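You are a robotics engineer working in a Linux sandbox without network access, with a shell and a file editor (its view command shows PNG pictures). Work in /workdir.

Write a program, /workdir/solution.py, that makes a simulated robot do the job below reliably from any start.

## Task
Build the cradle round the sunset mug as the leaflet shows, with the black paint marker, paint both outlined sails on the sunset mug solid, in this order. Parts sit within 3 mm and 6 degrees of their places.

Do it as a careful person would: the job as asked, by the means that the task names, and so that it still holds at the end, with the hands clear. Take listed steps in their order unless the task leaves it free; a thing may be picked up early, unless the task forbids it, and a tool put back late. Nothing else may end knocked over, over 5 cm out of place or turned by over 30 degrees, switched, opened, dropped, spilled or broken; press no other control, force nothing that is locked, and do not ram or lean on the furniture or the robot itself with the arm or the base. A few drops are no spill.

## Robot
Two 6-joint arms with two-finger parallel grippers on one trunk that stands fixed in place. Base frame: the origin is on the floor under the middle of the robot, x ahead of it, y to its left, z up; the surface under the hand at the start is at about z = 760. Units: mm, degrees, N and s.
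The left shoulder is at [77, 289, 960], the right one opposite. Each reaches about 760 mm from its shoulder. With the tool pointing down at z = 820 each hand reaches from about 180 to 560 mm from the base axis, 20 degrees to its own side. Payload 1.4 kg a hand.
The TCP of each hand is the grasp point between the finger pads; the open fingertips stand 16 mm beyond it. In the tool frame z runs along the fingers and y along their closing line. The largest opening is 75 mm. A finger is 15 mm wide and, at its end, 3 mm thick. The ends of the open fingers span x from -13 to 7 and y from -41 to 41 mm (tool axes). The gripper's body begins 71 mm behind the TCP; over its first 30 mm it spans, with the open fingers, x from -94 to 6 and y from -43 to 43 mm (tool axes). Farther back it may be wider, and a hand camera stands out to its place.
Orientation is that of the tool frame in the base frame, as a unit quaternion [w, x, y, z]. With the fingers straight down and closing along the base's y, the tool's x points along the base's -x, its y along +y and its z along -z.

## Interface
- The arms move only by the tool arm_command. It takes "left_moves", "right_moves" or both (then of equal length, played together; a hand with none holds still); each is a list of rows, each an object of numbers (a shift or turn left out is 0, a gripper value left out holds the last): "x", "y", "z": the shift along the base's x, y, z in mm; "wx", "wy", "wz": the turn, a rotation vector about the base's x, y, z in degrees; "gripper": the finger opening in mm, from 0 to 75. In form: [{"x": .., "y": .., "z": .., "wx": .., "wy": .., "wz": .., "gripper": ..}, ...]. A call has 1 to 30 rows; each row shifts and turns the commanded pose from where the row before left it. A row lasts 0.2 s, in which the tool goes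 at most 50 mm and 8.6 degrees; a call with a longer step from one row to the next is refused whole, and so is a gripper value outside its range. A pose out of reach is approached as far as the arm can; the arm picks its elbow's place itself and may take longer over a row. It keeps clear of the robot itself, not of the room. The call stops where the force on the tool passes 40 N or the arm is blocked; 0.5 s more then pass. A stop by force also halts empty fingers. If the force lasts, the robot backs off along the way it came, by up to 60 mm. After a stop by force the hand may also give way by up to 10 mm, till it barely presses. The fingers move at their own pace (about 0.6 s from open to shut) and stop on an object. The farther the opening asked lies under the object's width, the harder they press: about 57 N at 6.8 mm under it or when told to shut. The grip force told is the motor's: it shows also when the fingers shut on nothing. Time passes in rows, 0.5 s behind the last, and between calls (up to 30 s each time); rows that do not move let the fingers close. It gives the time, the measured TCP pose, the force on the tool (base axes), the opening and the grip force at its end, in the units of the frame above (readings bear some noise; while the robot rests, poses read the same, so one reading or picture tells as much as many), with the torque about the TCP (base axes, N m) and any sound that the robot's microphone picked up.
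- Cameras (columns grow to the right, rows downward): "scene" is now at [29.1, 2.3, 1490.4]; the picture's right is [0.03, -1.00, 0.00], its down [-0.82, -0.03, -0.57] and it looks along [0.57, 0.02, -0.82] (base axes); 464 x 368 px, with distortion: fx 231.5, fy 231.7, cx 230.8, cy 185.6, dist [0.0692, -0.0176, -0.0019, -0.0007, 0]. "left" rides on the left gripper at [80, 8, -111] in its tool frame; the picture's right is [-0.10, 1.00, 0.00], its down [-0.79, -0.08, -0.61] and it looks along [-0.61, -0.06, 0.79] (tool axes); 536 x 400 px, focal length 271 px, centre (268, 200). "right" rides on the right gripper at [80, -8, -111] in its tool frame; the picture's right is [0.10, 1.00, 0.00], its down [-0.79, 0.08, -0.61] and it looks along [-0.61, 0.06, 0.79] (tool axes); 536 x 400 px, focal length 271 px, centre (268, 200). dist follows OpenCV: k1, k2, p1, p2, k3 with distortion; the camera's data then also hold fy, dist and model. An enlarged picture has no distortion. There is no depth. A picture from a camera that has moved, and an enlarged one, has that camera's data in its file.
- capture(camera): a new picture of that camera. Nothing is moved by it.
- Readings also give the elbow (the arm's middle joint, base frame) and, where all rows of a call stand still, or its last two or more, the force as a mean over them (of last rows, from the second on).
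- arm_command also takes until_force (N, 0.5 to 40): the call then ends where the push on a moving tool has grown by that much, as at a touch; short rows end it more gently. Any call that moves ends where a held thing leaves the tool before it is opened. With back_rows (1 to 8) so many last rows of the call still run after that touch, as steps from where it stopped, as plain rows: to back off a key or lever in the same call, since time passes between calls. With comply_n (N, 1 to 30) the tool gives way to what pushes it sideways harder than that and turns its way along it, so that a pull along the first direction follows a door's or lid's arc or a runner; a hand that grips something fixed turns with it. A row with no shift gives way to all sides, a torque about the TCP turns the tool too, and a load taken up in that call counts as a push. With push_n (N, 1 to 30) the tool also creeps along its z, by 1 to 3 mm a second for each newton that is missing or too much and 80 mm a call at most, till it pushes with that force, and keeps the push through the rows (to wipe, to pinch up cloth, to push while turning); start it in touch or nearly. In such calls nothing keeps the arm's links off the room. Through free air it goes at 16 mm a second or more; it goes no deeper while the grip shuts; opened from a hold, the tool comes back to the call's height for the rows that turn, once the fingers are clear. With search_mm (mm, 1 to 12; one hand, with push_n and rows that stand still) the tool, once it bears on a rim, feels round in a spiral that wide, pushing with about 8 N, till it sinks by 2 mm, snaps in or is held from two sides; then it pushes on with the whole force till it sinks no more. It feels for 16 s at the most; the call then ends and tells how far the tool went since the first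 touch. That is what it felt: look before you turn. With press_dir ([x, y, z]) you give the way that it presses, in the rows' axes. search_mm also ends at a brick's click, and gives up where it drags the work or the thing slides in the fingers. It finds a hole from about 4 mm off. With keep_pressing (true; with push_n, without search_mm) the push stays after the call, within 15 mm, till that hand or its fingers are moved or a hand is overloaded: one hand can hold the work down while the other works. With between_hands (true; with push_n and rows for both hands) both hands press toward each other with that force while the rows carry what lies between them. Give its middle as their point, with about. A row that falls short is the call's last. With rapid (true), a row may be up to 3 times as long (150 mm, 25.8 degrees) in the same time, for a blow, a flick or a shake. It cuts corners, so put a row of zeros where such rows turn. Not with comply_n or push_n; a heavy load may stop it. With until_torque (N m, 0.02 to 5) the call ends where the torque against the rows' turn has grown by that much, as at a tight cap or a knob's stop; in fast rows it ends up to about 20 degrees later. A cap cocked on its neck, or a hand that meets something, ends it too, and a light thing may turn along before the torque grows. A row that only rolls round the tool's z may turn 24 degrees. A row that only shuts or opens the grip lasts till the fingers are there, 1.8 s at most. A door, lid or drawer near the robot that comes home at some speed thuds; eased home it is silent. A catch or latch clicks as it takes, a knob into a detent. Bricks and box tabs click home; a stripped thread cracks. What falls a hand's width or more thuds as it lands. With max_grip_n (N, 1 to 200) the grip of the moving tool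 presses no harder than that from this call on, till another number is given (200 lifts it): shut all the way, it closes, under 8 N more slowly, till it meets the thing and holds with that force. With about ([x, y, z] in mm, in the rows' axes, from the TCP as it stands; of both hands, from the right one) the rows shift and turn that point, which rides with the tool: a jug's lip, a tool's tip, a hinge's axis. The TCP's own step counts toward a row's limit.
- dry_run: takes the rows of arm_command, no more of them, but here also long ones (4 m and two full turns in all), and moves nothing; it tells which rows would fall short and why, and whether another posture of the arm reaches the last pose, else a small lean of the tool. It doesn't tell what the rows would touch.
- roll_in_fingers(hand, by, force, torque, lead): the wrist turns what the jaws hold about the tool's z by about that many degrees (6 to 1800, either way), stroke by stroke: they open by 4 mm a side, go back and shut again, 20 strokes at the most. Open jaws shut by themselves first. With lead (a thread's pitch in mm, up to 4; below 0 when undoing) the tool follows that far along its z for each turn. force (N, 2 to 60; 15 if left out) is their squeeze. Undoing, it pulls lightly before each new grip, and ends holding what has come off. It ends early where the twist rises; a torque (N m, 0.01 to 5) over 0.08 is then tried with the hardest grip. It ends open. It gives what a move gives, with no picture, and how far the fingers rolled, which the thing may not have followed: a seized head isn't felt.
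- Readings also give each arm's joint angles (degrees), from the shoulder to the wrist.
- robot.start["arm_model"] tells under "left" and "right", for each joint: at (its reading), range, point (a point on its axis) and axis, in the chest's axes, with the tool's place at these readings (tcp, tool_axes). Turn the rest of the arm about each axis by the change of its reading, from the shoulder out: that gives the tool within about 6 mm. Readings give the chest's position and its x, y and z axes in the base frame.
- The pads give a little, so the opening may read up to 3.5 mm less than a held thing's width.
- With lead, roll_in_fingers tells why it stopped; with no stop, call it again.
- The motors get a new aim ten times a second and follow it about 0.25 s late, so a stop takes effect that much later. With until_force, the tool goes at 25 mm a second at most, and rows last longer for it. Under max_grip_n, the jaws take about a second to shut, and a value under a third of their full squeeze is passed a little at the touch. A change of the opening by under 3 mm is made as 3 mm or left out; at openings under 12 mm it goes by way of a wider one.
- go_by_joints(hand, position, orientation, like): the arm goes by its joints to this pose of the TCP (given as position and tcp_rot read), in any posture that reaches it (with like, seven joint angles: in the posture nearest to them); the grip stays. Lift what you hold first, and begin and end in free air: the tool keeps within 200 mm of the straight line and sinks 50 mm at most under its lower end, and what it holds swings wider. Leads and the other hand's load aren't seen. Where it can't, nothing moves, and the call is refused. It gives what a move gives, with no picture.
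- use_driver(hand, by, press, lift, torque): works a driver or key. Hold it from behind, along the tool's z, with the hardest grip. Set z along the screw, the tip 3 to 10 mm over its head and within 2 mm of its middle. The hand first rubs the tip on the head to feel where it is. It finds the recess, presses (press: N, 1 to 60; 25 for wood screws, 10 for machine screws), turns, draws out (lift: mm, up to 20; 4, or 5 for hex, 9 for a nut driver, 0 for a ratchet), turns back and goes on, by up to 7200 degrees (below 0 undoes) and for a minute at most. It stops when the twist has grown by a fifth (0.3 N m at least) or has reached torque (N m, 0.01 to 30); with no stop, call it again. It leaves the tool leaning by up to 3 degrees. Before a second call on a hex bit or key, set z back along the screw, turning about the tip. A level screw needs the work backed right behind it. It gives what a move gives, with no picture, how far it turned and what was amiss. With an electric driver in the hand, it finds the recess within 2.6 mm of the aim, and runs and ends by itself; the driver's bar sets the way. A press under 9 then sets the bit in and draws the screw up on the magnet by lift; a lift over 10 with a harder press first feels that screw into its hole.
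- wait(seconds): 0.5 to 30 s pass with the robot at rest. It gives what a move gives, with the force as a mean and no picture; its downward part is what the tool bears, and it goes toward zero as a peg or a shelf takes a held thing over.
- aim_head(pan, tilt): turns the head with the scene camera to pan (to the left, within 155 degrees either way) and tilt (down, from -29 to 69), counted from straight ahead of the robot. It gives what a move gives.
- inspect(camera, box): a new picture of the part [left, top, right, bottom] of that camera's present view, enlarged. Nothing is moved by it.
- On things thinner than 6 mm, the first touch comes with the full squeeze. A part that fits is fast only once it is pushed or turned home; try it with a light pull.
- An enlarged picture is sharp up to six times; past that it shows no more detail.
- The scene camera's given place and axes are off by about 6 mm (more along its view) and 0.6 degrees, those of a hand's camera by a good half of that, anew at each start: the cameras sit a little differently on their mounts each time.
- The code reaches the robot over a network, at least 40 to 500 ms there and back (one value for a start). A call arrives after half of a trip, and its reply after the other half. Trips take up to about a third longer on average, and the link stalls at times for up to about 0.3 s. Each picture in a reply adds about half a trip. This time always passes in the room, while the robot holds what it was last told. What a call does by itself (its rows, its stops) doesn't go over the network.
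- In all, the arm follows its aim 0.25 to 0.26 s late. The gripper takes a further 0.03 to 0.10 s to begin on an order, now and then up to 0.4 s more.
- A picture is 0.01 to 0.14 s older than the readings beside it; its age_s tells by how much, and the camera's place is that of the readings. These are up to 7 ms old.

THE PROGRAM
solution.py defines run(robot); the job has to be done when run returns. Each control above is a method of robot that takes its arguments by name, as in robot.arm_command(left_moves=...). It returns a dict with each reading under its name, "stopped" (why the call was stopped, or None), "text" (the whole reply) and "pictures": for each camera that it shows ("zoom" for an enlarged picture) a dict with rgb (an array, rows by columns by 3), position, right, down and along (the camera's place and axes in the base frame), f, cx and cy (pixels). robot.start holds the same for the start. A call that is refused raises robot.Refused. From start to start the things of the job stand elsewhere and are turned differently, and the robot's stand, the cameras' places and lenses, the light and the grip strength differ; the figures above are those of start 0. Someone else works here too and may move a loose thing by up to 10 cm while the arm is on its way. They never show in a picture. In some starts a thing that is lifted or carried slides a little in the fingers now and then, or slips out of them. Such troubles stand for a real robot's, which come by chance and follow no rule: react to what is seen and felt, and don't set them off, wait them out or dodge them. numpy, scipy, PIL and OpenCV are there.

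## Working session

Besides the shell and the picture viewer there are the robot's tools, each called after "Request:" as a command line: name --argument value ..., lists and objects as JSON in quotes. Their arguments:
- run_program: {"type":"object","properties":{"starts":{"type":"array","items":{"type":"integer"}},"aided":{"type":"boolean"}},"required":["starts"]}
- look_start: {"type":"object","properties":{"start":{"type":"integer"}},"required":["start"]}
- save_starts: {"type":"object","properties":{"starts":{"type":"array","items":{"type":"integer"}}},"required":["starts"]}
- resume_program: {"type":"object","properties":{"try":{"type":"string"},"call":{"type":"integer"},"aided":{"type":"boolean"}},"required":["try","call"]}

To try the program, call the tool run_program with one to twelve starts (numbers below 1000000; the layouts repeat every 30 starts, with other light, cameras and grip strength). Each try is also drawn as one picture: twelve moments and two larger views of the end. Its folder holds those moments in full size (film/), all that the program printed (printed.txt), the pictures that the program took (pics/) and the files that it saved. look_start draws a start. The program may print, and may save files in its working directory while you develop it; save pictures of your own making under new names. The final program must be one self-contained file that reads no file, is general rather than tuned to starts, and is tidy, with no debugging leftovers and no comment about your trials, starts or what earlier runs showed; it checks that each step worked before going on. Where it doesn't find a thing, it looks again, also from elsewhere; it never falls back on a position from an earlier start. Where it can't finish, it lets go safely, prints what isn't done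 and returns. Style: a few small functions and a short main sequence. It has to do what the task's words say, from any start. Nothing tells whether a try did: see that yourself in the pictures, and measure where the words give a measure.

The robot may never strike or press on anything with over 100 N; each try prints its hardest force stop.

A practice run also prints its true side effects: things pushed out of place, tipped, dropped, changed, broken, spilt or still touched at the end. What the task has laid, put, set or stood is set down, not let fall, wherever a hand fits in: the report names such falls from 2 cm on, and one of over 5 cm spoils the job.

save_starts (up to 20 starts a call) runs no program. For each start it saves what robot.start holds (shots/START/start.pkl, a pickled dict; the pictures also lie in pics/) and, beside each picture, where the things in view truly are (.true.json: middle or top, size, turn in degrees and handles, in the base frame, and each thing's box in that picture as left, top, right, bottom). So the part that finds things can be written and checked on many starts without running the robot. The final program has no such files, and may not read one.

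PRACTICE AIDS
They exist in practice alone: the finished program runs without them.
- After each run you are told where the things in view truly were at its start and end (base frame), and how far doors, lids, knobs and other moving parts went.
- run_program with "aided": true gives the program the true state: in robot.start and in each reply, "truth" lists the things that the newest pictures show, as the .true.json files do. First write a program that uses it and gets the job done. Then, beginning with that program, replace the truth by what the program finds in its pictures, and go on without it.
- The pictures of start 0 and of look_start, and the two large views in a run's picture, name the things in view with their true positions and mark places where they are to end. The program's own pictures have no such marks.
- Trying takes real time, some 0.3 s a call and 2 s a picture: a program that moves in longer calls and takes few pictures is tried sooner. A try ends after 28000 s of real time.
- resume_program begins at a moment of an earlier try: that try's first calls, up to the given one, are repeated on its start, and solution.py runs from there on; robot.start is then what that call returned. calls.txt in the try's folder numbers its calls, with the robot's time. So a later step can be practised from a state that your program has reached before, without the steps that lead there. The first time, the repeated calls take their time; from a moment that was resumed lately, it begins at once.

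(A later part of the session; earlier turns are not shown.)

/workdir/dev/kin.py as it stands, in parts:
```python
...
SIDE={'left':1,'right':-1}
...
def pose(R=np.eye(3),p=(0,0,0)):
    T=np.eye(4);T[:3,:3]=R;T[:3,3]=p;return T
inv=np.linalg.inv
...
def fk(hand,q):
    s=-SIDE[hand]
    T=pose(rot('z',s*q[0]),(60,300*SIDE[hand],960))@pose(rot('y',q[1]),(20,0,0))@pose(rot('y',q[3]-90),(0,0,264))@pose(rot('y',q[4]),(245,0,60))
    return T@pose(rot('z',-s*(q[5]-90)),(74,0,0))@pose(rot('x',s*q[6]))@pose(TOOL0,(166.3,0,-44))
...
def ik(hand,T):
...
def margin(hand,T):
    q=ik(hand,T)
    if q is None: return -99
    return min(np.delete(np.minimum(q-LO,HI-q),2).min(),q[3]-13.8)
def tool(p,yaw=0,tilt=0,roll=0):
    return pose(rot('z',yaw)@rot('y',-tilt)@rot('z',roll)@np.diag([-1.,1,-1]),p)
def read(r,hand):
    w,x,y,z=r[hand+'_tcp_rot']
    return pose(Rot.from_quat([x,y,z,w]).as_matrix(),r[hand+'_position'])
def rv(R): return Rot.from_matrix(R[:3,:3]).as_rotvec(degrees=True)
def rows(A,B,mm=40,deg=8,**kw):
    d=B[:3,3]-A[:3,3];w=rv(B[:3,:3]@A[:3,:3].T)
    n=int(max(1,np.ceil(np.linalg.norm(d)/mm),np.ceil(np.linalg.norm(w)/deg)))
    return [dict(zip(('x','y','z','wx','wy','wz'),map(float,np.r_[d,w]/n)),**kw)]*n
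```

View /workdir/pics/m.png

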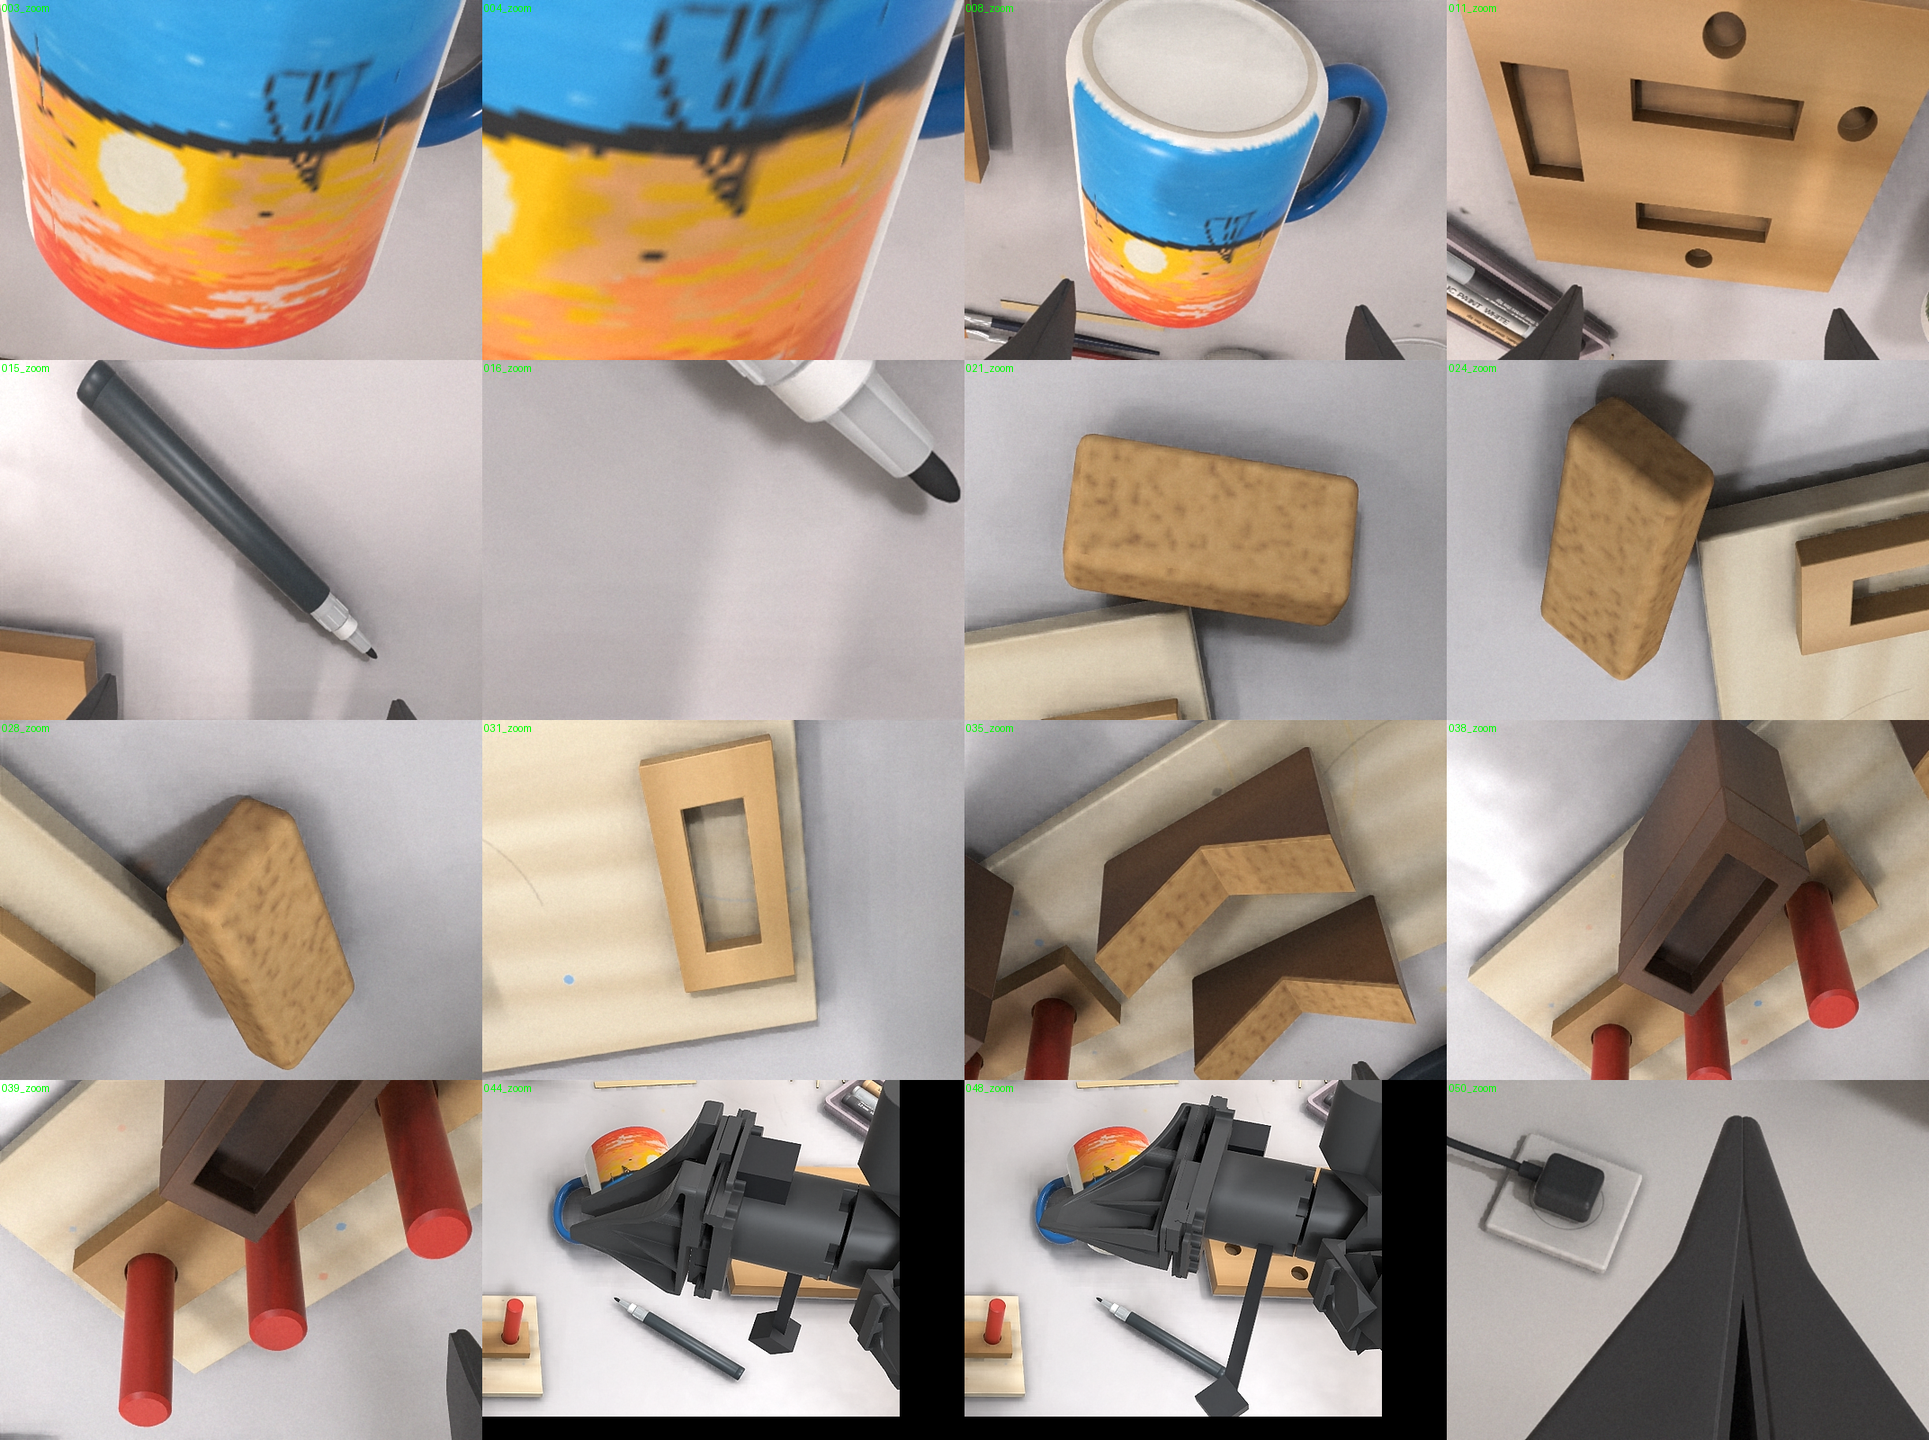

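```bash
cd /workdir; cat > dev/ex.py <<'EOF'
class X:
    def __init__(s,robot):
        s.robot=robot; s.r=robot.start; s.c={}; s.log=[]
        s.cmd={h:read(s.r,h) for h in SIDE}
    def go(s,hand,T,opt={},quiet=False,**kw):
        A=s.cmd[hand]
        r=s.r=s.robot.arm_command(**{hand+'_moves':rows(A,T,**kw)},**opt)
        s.cmd[hand]=T
        B=read(r,hand)
        if not quiet: print(hand,'want',T[:3,3],'err',B[:3,3]-T[:3,3],'dq',np.delete(ik(hand,B)-ik(hand,T),2),r['stopped'],r[hand+'_wrist_force'],r[hand+'_gripper_width'],r['clock'])
        return r
    def cap(s,cam):
        s.c[cam]=s.robot.capture(camera=cam)['pictures'][cam]
        s.log.append((cam,s.c[cam],{k:v for k,v in s.r.items() if k!='pictures'}))
    def zoom(s,cam,p,half):
        c=s.c[cam];H,W=c['rgb'].shape[:2]
        d=np.array(p)-c['position']; z=d@c['along']
        u=c['cx']+c['f']*(d@c['right'])/z; v=c['cy']+c['f']*(d@c['down'])/z
        h=half*c['f']/z
        b=np.clip([u-h,v-h*.77,u+h,v+h*.77],0,[W,H,W,H]).astype(int).tolist()
        try:
            z=s.robot.inspect(camera=cam,box=b)['pictures']['zoom']
            s.log.append((cam,z,{k:v for k,v in s.r.items() if k!='pictures'}))
        except s.robot.Refused as e: print('refused',e)
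    def look(s,hand,p,dist,yaw,tilt,half=None,roll=0):
        T=tool((0,0,0),yaw,tilt,roll)
        cam=np.array([80,8*SIDE[hand],-111]); d=np.array([-.3,0,.954])
        T[:3,3]=np.array(p)-T[:3,:3]@(cam+dist*d)
        s.go(hand,T); s.cap(hand)
        if half: s.zoom(hand,p,half)
    def save(s): pickle.dump(s.log,open('log.pkl','wb'))
EOF
cat > dev/e1.py <<'EOF'
def run(robot):
    x=X(robot);h='right'
    T0=tool((480,-355,880),0,10)
    x.go(h,T0,gripper=0)
    q0=ik(h,T0)
    for j in (0,1,3,4,5,6):
        out=[]
        for d in (.2,.4,.6,.8,1,1.2,1.4,1.2,1.,.8,.6,.4,.2,0,-.2,-.4,-.4,0):
            q=q0.copy();q[j]+=d
            r=x.go(h,fk(h,q),quiet=True)
            out.append((d,(ik(h,read(r,h))-q0)[j],r[h+'_joint angles'][j]-q0[j]))
        print(j);print(np.array(out).T)
    x.go(h,tool((560,-470,830),0,20))
    x.go(h,tool((560,-470,785),0,20),mm=10)
    r=x.go(h,tool((560,-380,785),0,20),mm=5,opt=dict(until_force=30))
    print(r['text'])
    x.cap('scene');x.zoom('scene',(575,-355,780),140)
    x.cmd[h]=read(x.r,h)
    x.go(h,tool((540,-450,900),0,20),mm=20)
EOF
cat dev/kin.py dev/ex.py dev/e1.py > solution.py
```

```text
(no output)
```

Request:
run_program --starts '[0]'

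```text
start 0: the program ran to its end; ended at 122 s after 115 calls; force stops 0; side effects: none; picture: runs/007_start0/film.png
truly, at the start (base frame, mm): vee block middle [410.0, 102.0, 792.0], turned -88.0 degrees; vee block middle [462.0, 103.0, 792.0], turned -88.0 degrees; stop peg middle [438.0, 25.0, 802.0], turned -88.0 degrees; stop peg middle [439.0, -19.0, 802.0], turned -88.0 degrees; stop peg middle [440.0, -63.0, 802.0], turned -88.0 degrees; hand rest middle [393.0, 14.0, 803.0], turned -161.0 degrees; cork pad middle [368.0, 264.0, 772.0], turned -18.0 degrees; sunset mug middle [590.0, -165.0, 792.0], turned -83.0 degrees; black paint marker middle [454.0, -217.0, 766.0], turned 144.0 degrees; small ware board middle [436.0, 85.0, 770.0], turned -88.0 degrees; wheel head middle [615.0, 150.0, 816.0], turned to -0.0 degrees (shut 0.0, open 360.0); banding wheel middle [615.0, 150.0, 780.0], turned -90.0 degrees; cradle base middle [575.0, -355.0, 771.0], turned -90.0 degrees
truly, at the end (base frame, mm): vee block middle [410.0, 102.0, 792.0], turned -88.0 degrees; vee block middle [462.0, 103.0, 792.0], turned -88.0 degrees; stop peg middle [438.0, 25.0, 802.0], turned -88.0 degrees; stop peg middle [439.0, -19.0, 802.0], turned -88.0 degrees; stop peg middle [440.0, -63.0, 802.0], turned -88.0 degrees; hand rest middle [393.0, 14.0, 803.0], turned -161.0 degrees; cork pad middle [368.0, 264.0, 772.0], turned -18.0 degrees; sunset mug middle [590.0, -165.0, 792.0], turned -83.0 degrees; black paint marker middle [454.0, -217.0, 766.0], turned 144.0 degrees; cradle base middle [575.0, -337.0, 771.0], turned -94.0 degrees; cap of the black marker middle [482.0, -535.0, 766.0], turned -64.0 degrees; cap of the grey marker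 middle [670.0, -507.0, 770.0], turned -50.0 degrees; grey paint marker middle [711.0, -472.0, 770.0], turned -50.0 degrees; white paint marker middle [713.0, -492.0, 770.0], turned 130.0 degrees; marker tray middle [715.0, -486.0, 767.0], turned -140.0 degrees; cap of the peach marker middle [693.0, -533.0, 770.0], turned -50.0 degrees
truly, parts that move: wheel head turns from 0 (shut) to 360 (open) degrees: -0 at the start, -0 to -0 on the way, -0 at the end
1.22  0.6   0.51  0.4   0.02 -0.19 -0.19 -0.02]
 [ 0.18  0.28  0.38  0.48  0.58  1.08  1.18  1.18  1.18  1.18  1.18  0.68  0.48  0.38  0.18 -0.12 -0.12 -0.02]]
4
[[ 0.2   0.4   0.6   0.8   1.    1.2   1.4   1.2   1.    0.8   0.6   0.4   0.2   0.   -0.2  -0.4  -0.4   0.  ]
 [-0.05  0.61  0.45  0.7   0.68  0.88  0.9   0.87  0.86  0.87  0.65  0.62  0.62  0.35  0.05 -0.07 -0.07 -0.14]
 [-0.04  0.46  0.36  0.66  0.66  0.86  0.86  0.86  0.86  0.86  0.76  0.56  0.56  0.26 -0.04  0.06 -0.04 -0.04]]
5
[[ 0.2   0.4   0.6   0.8   1.    1.2   1.4   1.2   1.    0.8   0.6   0.4   0.2   0.   -0.2  -0.4  -0.4   0.  ]
 [ 0.07  0.07  0.07  0.07  0.55  0.55  1.03  1.06  0.94  0.93  0.89  0.68  0.68  0.68  0.32  0.43  0.43  0.42]
 [ 0.15  0.05  0.15  0.15  0.65  0.55  1.05  1.05  0.95  0.95  0.95  0.75  0.75  0.75  0.35  0.35  0.35  0.35]]
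6
[[ 0.2   0.4   0.6   0.8   1.    1.2   1.4   1.2   1.    0.8   0.6   0.4   0.2   0.   -0.2  -0.4  -0.4   0.  ]
 [ 0.2   0.22  0.41  0.42  0.42  1.03  1.03  1.03  1.03  1.04  0.87  0.87  0.74  0.38  0.32  0.32  0.32  0.32]
 [ 0.21  0.21  0.41  0.41  0.41  1.01  1.01  1.01  1.01  1.01  0.81  0.91  0.81  0.31  0.31  0.31  0.31  0.31]]
right want [ 560. -470.  830.] err [-1.  -1.2  3.8] dq [-0.02 -0.44 -0.04  0.39  0.52  0.36] None [-13.0, 5.9, -0.7] 0.0 112.9
right want [ 560. -470.  785.] err [ 3.6 -2.7 10.6] dq [-0.02 -0.65 -1.1   0.82  0.46  0.3 ] None [0.5, 0.2, 1.6] 0.0 114.7
right want [ 560. -380.  785.] err [ -4.6 -45.9  -1. ] dq [-2.96  0.66 -0.69 -0.59  6.17 -2.31] None [4.4, -9.1, 0.0] 0.0 119.1
clock: 119.1
left_position: [316.1, 102.2, 983.0]
left_tcp_rot: [-0.004, 0.002, 1.0, -0.003]
left_wrist_force: [0.1, 0.2, -0.3]
left_wrist_torque: [-0.01, -0.03, 0.02]
left_gripper_width: 75.0
left_grip_force: 0.0
left_joint angles: [33.2, 19.5, 0.0, 81.0, 79.6, 89.6, 33.0]
left_elbow: [151.1, 241.0, 1209.0]
right_position: [555.4, -425.9, 784.0]
right_tcp_rot: [0.168, 0.015, 0.984, -0.061]
right_wrist_force: [4.4, -9.1, 0.0]
right_wrist_torque: [0.11, 0.04, 0.1]
right_gripper_width: 0.0
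right_grip_force: 40.1
right_joint angles: [-12.3, 53.9, 0.0, 71.3, 34.5, 92.9, -11.2]
right_elbow: [287.9, -350.0, 1116.1]
right joints allow a turn about the tool's z of: [130.0, -110.0]
chest position: [-0.2, -0.0, 959.8]
chest axes: [[1.0, 0.0, 0.0001], [0.0, 1.0, 0.0001], [-0.0001, -0.0001, 1.0]]
head pan, tilt: [1.8, 55.3]
right want [ 540. -450.  900.] err [  0.7  46.5 -14.2] dq [ 3.07  0.11  3.02 -0.62 -5.56  2.82] None [-4.2, 2.0, -3.6] 0.0 122.0
```

```bash
cd /workdir; head -14 runs/007_start0/printed.txt
```

```text
right want [ 480. -355.  880.] err [-5.8  0.2  1.3] dq [ 0.01 -1.08  1.47 -0.06  0.31  0.44] None [-0.9, 0.9, 0.1] 0.0 2.5
0
[[ 0.2   0.4   0.6   0.8   1.    1.2   1.4   1.2   1.    0.8   0.6   0.4   0.2   0.   -0.2  -0.4  -0.4   0.  ]
 [ 0.09  0.25  0.35  0.46  0.54  0.88  1.08  1.    0.98  0.8   0.78  0.74  0.63  0.38  0.11  0.04  0.04  0.  ]
 [ 0.12  0.32  0.32  0.52  0.52  0.92  1.12  1.02  1.02  0.82  0.82  0.72  0.62  0.42  0.12  0.02  0.02  0.02]]
1
[[ 0.2   0.4   0.6   0.8   1.    1.2   1.4   1.2   1.    0.8   0.6   0.4   0.2   0.   -0.2  -0.4  -0.4   0.  ]
 [-0.24 -0.33 -0.27  0.27  0.28  0.36  0.64  0.62  0.62  0.63  0.62  0.57  0.64  0.58  0.56  0.54  0.54  0.54]
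 [-0.32 -0.32 -0.32  0.28  0.38  0.28  0.68  0.68  0.68  0.58  0.58  0.58  0.58  0.58  0.58  0.58  0.58  0.58]]
3
[[ 0.2   0.4   0.6   0.8   1.    1.2   1.4   1.2   1.    0.8   0.6   0.4   0.2   0.   -0.2  -0.4  -0.4   0.  ]
 [ 0.15  0.29  0.32  0.41  0.66  0.97  1.02  1.12  1.14  1.13  1.22  0.6   0.51  0.4   0.02 -0.19 -0.19 -0.02]
 [ 0.18  0.28  0.38  0.48  0.58  1.08  1.18  1.18  1.18  1.18  1.18  0.68  0.48  0.38  0.18 -0.12 -0.12 -0.02]]
4
```

```bash
cd /workdir; cat > dev/vis.py <<'EOF'
from scipy.spatial import ConvexHull
from itertools import product
def apply(T,p): return np.asarray(p,float)@T[:3,:3].T+T[:3,3]
def unit(v): return v/np.maximum(np.linalg.norm(v,axis=-1,keepdims=True),1e-9)
def twist(x): return pose(Rot.from_rotvec(x[3:],degrees=True).as_matrix(),x[:3])
def box(size,at=(0,0,0)): return np.array(list(product((-.5,.5),repeat=3)))*size+at
def ring(r,at=(0,0,0),n=32):
    a=np.arange(n)*2*np.pi/n
    return np.c_[r*np.cos(a),r*np.sin(a),0*a]+at
def lathe(profile,n=32): return np.vstack([ring(r,(0,0,z),n) for r,z in profile])
def rect(w,h,at): return np.array([(-w,-h,0),(w,-h,0),(w,h,0),(-w,h,0)])/2+at
BALL=unit(np.array([p for p in product((-2,-1,0,1,2),repeat=3) if max(map(abs,p))==2],float))
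def rounded(pts,r): return (np.asarray(pts,float)[:,None]+BALL*r).reshape(-1,3)
class Shape:
    def __init__(s,solids,marks=()):
        s.hulls=[];E=[];s.solids=[]
        for pts in solids:
            h=ConvexHull(pts);eq=h.equations
            s.hulls.append(np.unique(eq.round(5),axis=0));s.solids.append(pts[h.vertices])
            for i,k in product(range(len(eq)),range(3)):
                j=h.neighbors[i,k]
                if j>i and eq[i,:3]@eq[j,:3]<.99999:
                    a,b=pts[np.delete(h.simplices[i],k)]
                    E.append(np.r_[a,b,eq[i,:3],eq[j,:3],eq[i,:3]@eq[j,:3]<.6])
        for loop,n in marks:
            E+=[np.r_[a,b,n,n,1] for a,b in zip(loop,np.roll(loop,1,0))]
        s.E=np.array(E)
    def hides(s,eye,pts,eps=.15):
        out=np.zeros(len(pts),bool)
        for H in s.hulls:
            a=H[:,:3]@eye+H[:,3]+eps; d=(pts-eye)@H[:,:3].T
            t=-a/np.where(abs(d)<1e-9,1e-9,d)
            out|=np.where(d<0,t,0).max(1)<np.where(d>=0,t,1).min(1).clip(None,1)
        return out
    def outline(s,eye,step):
        E=s.E;v=eye-E[:,:3]
        f1=(v*E[:,6:9]).sum(1)>0;f2=(v*E[:,9:12]).sum(1)>0
        E=E[(f1!=f2)|(f1&(E[:,12]>0))]
        d=E[:,3:6]-E[:,:3];L=np.linalg.norm(d,axis=1);c=np.cumsum(L)
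        t=np.arange(step/2,c[-1],step);i=np.searchsorted(c,t)
        P=E[i,3:6]-d[i]*((c[i]-t)/L[i])[:,None]
        ok=~s.hides(eye,P)
        return P[ok],unit(d[i])[ok]
class View:
    def __init__(s,p):
        u,_,vt=np.linalg.svd(np.c_[p['right'],p['down'],p['along']])
        s.T=pose(u@vt,p['position']);s.f=p['f'];s.c=np.array([p['cx'],p['cy']]);s.rgb=p['rgb']
        s.img=cv2.GaussianBlur(p['rgb'].astype(np.float32),(0,0),.7)
    def project(s,P):
        q=apply(inv(s.T),P);return q[...,:2]/q[...,2:]*s.f+s.c
    def ray(s,uv):
        uv=np.asarray(uv,float)
        return np.concatenate([(uv-s.c)/s.f,np.ones_like(uv[...,:1])],-1)@s.T[:3,:3].T
    def on_level(s,uv,z):
        d=s.ray(uv);return s.T[:3,3]+d*((z-s.T[2,3])/d[...,2:])
    def sample(s,uv,img=None):
        uv=uv.astype(np.float32)
        return cv2.remap(s.img if img is None else img,uv[...,0],uv[...,1],cv2.INTER_LINEAR,borderMode=cv2.BORDER_REPLICATE)
    def inside(s,uv,m=3): return ((uv>m)&(uv<np.array(s.rgb.shape[1::-1])-1-m)).all(-1)
def find_edges(view,shape,T,reach):
    eye=apply(inv(T),view.T[:3,3])
    P,D=shape.outline(eye,4*np.linalg.norm(eye)/view.f)
    uv=view.project(apply(T,P));ok=view.inside(uv);P,D,uv=P[ok],D[ok],uv[ok]
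    t=unit(view.project(apply(T,P+D*.1))-uv);n=t[:,::-1]*(1,-1)
    k=np.arange(-reach-2,reach+3.)
    prof=sum(view.sample(uv[:,None]+n[:,None]*k[:,None]+t[:,None]*o) for o in (-1.5,0,1.5))/3
    g=np.linalg.norm(prof[:,2:]-prof[:,:-2],axis=2)
    a,b,c=g[:,:-2],g[:,1:-1],g[:,2:]
    off=k[2:-2]+np.clip(.5*(a-c)/np.minimum(a-2*b+c,-1e-6),-.5,.5)
    w=np.where((b>=a)&(b>c),np.clip((b-4)/20,0,1),0)
    return P,uv,n,off,w
def fit(shape,T,views,reaches=(24,12,6,3,3),sigma=(50,50,50,20,20,20)):
    T0=T;W=np.diag(1/np.square(sigma))
    for reach in reaches:
        found=[find_edges(v,shape,T,reach) for v in views]
        for s in reach*np.array([.6,.45,.3,.2]):
            H=W.copy();gr=-W@np.r_[T[:3,3]-T0[:3,3],rv(T@inv(T0))];hit=[]
            for v,(P,uv,n,off,w) in zip(views,found):
                X=apply(T,P);q=apply(inv(v.T),X)
                now=((q[:,:2]/q[:,2:]*v.f+v.c-uv)*n).sum(1)
                J=np.c_[n,-(n*q[:,:2]).sum(1)/q[:,2]]*(v.f/q[:,2:])@v.T[:3,:3].T
                J=np.c_[J,np.radians(np.cross(X-T[:3,3],J))]
                e=off-now[:,None];p=w*np.exp(-.5*(e/s)**2);tot=p.sum(1)
                wt=tot/(tot+.15)/s**2;res=(p*e).sum(1)/(tot+1e-9)
                H+=J.T@(J*wt[:,None]);gr+=J.T@(wt*res);hit.append(tot>.1)
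            x=np.linalg.solve(H,gr)
            T=pose(twist(x)[:3,:3]@T[:3,:3],T[:3,3]+x[:3])
    return T,np.concatenate(hit).mean()
def draw(view,items,scale=2):
    im=cv2.resize(view.rgb,None,fx=scale,fy=scale,interpolation=cv2.INTER_CUBIC)
    for shape,T in items:
        eye=apply(inv(T),view.T[:3,3])
        P,_=shape.outline(eye,3*np.linalg.norm(eye)/view.f)
        for u in (view.project(apply(T,P))+.5)*scale-.5:
            if abs(u).max()<5000: cv2.circle(im,tuple((u*16).round().astype(int).tolist()),12,(0,255,0),-1,cv2.LINE_AA,4)
    return im
def sheet(ims,cols,name='/workdir/pics/m.png'):
    h=max(i.shape[0] for i in ims);w=max(i.shape[1] for i in ims)
    o=np.zeros((h*((len(ims)+cols-1)//cols),w*cols,3),np.uint8)
    for k,i in enumerate(ims): o[k//cols*h:k//cols*h+i.shape[0],k%cols*w:k%cols*w+i.shape[1]]=i
    cv2.imwrite(name,o[...,::-1])
def rectify(view,T,xr,yr,z,res):
    x,y=np.meshgrid(np.arange(xr[0],xr[1],res),np.arange(yr[1],yr[0],-res))
    im=view.sample(view.project(apply(T,np.dstack([x,y,0*x+z]))),view.rgb).copy()
    for a in range(int(np.ceil(xr[0]/10))*10,int(xr[1]),10):
        for b in range(int(np.ceil(yr[0]/10))*10,int(yr[1]),10):
            cv2.circle(im,(round((a-xr[0])/res),round((yr[1]-b)/res)),3 if a==b==0 else 1,(0,255,0),-1)
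    return im
def loadpic(f):
    import json
    p=json.load(open(f+'.json'));p['rgb']=cv2.imread(f+'.png')[...,::-1].copy();return View(p)
EOF
cat > dev/t2.py <<'EOF'
exec(open('kin.py').read());exec(open('vis.py').read())
B=Shape([box((146,170,20),(0,0,12))])
v=loadpic('../runs/005_start0/pics/007_zoom')
T,sc=fit(B,pose(p=(575,-355,760)),[v]);print(T[:3,3],rv(T),sc)
sheet([draw(v,[(B,T)]),rectify(v,T,(-80,80),(-90,90),22,.2)],2)
EOF
cd dev; python3 t2.py
```

```text
[ 568.5  -361.26  763.  ] [-0.34 -0.25 -0.54] 0.9437340153452686
```

View /workdir/pics/m.png

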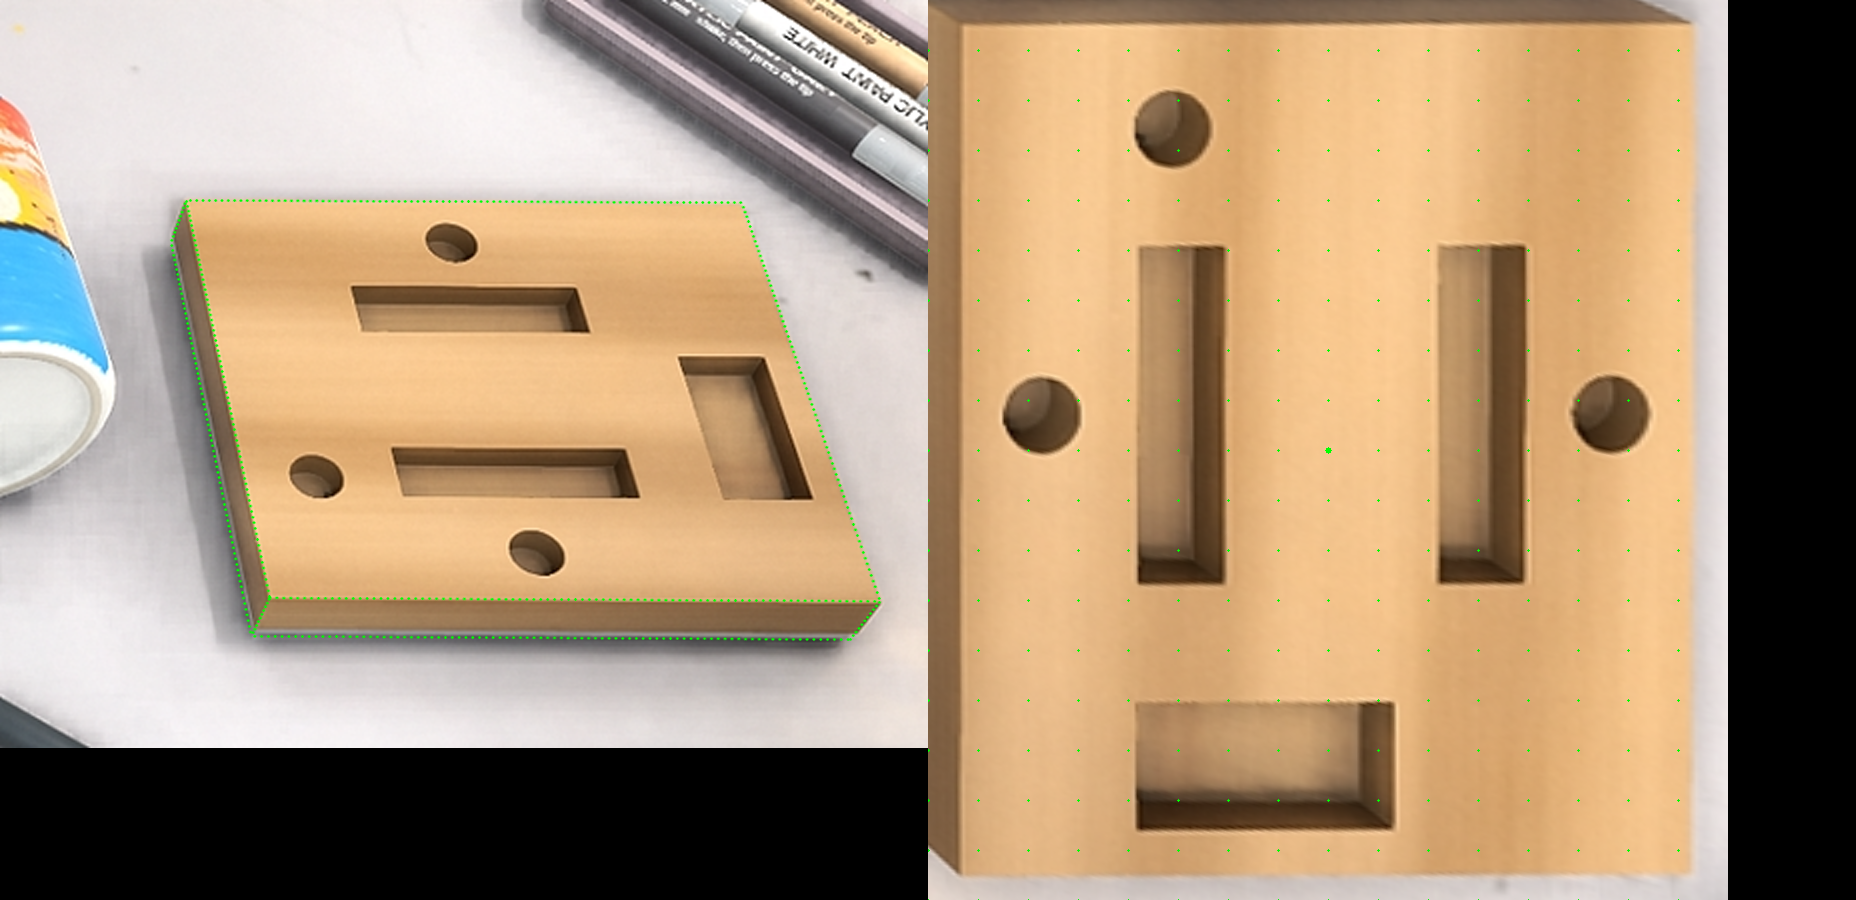

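```bash
cd /workdir; cat > dev/e1.py <<'EOF'
def run(robot):
    x=X(robot);h='right';L=[]
    def rec(tag,pic=True):
        p=robot.capture(camera=h)['pictures'][h] if pic else None
        L.append((tag,x.cmd[h].copy(),{k:v for k,v in x.r.items() if k!='pictures'},p))
    T0=tool((540,-355,850),0,15)
    x.go(h,T0);rec('arrive')
    for t in (.5,.5,2,5):
        x.r=robot.wait(seconds=t);rec('wait')
    for ax in range(3):
        for d in (1,2,3,4,5,6,7,8,7,6,5,4,3,2,1,0):
            T=T0.copy();T[ax,3]+=d
            x.go(h,T,quiet=True);rec('step%d'%ax)
    q0=ik(h,T0);rng=np.random.default_rng(0)
    for k in range(8):
        T=T0.copy();T[:3,3]+=rng.uniform(-4,4,3)
        q=ik(h,T);R=[];A=x.cmd[h]
        for i,a in enumerate((1.0,.8,.65,.5,.4,.3,.2,.1,0)):
            B=fk(h,q+a*(-1)**i*np.array([.7,.8,0,-1,1.2,1.2,1.2]));R+=rows(A,B)+([{}] if k>=4 else []);A=B
        x.r=robot.arm_command(right_moves=[r or {'x':0} for r in R]);x.cmd[h]=A;rec('dither')
    for k in range(14):
        T=tool(np.array((520,-355,880))+rng.uniform(-1,1,3)*(50,60,30),rng.uniform(-30,30),rng.uniform(10,35),rng.uniform(-40,40))
        if margin(h,T)<5: continue
        x.go(h,T,quiet=True);rec('rand')
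    pickle.dump(L,open('sys.pkl','wb'))
    x.look('right',(635,-150,800),230,30,30,80)
    x.look('right',(635,-115,780),230,10,35,50)
    x.go('right',tool((250,-480,1000),-30,10))
    x.look('left',(635,-140,790),300,-50,30,80)
    x.zoom('left',(635,-115,780),50)
    x.look('left',(574,219,773),200,0,15,45)
    x.look('left',(574,219,773),220,70,15,45)
    x.look('left',(574,219,773),220,-70,15,45)
    x.go('left',tool((250,480,1000),30,10))
    x.cap('scene');x.zoom('scene',(574,219,773),100);x.zoom('scene',(640,-165,792),110)
    x.save()
EOF
cat dev/kin.py dev/ex.py dev/e1.py > solution.py
```

```text
(no output)
```

Request:
run_program --starts '[1]'

```text
start 1: the program crashed; ended at 126 s after 158 calls; force stops 0; side effects: none; picture: runs/008_start1/film.png
truly, at the start (base frame, mm): vee block middle [471.0, 106.0, 792.0], turned -91.0 degrees; vee block middle [523.0, 106.0, 792.0], turned -91.0 degrees; stop peg middle [496.0, 28.0, 802.0], turned -91.0 degrees; stop peg middle [496.0, -16.0, 802.0], turned -91.0 degrees; stop peg middle [496.0, -60.0, 802.0], turned -91.0 degrees; hand rest middle [429.0, 163.0, 793.0], turned 14.0 degrees; cork pad middle [574.0, 219.0, 773.0], turned -15.0 degrees; sunset mug middle [640.0, -165.0, 792.0], turned -83.0 degrees; black paint marker middle [527.0, -244.0, 766.0], turned 139.0 degrees; hair dryer middle [603.0, 405.0, 789.0], turned -152.0 degrees; cradle base middle [625.0, -355.0, 771.0], turned -90.0 degrees; small ware board middle [497.0, 88.0, 770.0], turned -91.0 degrees; hair dryer switch middle [648.0, 396.0, 805.0], slid to -0.0 (shut 0.0, open 16.0)
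truly, at the end (base frame, mm): vee block middle [471.0, 106.0, 792.0], turned -91.0 degrees; vee block middle [523.0, 106.0, 792.0], turned -91.0 degrees; stop peg middle [496.0, 28.0, 802.0], turned -91.0 degrees; stop peg middle [496.0, -16.0, 802.0], turned -91.0 degrees; stop peg middle [496.0, -60.0, 802.0], turned -91.0 degrees; hand rest middle [429.0, 163.0, 793.0], turned 14.0 degrees; cork pad middle [574.0, 219.0, 773.0], turned -15.0 degrees; sunset mug middle [640.0, -165.0, 792.0], turned -83.0 degrees; black paint marker middle [527.0, -244.0, 766.0], turned 139.0 degrees; small ware board middle [497.0, 88.0, 770.0], turned -91.0 degrees; wheel head middle [665.0, 150.0, 816.0], turned to -0.0 degrees (shut 0.0, open 360.0); banding wheel middle [665.0, 150.0, 780.0], turned -90.0 degrees; brush water jar middle [805.0, 15.0, 808.0], turned -90.0 degrees; cap of the black marker middle [528.0, -563.0, 766.0], turned -69.0 degrees; mixing cup middle [860.0, -100.0, 781.0], turned -90.0 degrees; cradle base middle [625.0, -355.0, 771.0], turned -90.0 degrees
truly, parts that move: hair dryer switch slides from 0 (shut) to 16 (open) mm: -0 at the start, -0 to -0 on the way, -0 at the end; wheel head turns from 0 (shut) to 360 (open) degrees: -0 at the start, -0 to -0 on the way, -0 at the end
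right want [ 540. -355.  850.] err [-2.6  0.3  3.3] dq [ 0.13 -0.57  0.24  0.58  0.42  0.19] None [-13.2, 3.1, -1.6] 75.0 2.2
right want [ 592.3  -165.41  899.39] err [ 1.   -5.59  7.21] dq [-0.38 -0.57 -0.55  0.85  0.43 -1.1 ] None [-15.7, -4.2, -2.7] 75.0 117.9
right want [ 581.24 -116.36  875.12] err [-2.34 -0.74 -5.52] dq [-0.07  0.89 -0.84  1.29 -0.44 -0.65] None [10.3, 3.8, 0.5] 75.0 119.4
right want [ 250. -480. 1000.] err [-1.1 -1.   3.6] dq [-0.17 -0.29 -0.54  0.47  0.24 -0.04] None [-4.7, 3.1, -2.9] 75.0 123.0
Traceback (most recent call last):
  File "solution.py", line 99, in run
    x.look('left',(635,-140,790),300,-50,30,80)
    ~~~~~~^^^^^^^^^^^^^^^^^^^^^^^^^^^^^^^^^^^^^
  File "solution.py", line 68, in look
    s.go(hand,T); s.cap(hand)
    ~~~~^^^^^^^^
  File "solution.py", line 49, in go
    if not quiet: print(hand,'want',T[:3,3],'err',B[:3,3]-T[:3,3],'dq',np.delete(ik(hand,B)-ik(hand,T),2),r['stopped'],r[hand+'_wrist_force'],r[hand+'_gripper_width'],r['clock'])
                                                                                 ~~~~~~~~~~^~~~~~~~~~~
TypeError: unsupported operand type(s) for -: 'float' and 'NoneType'
```

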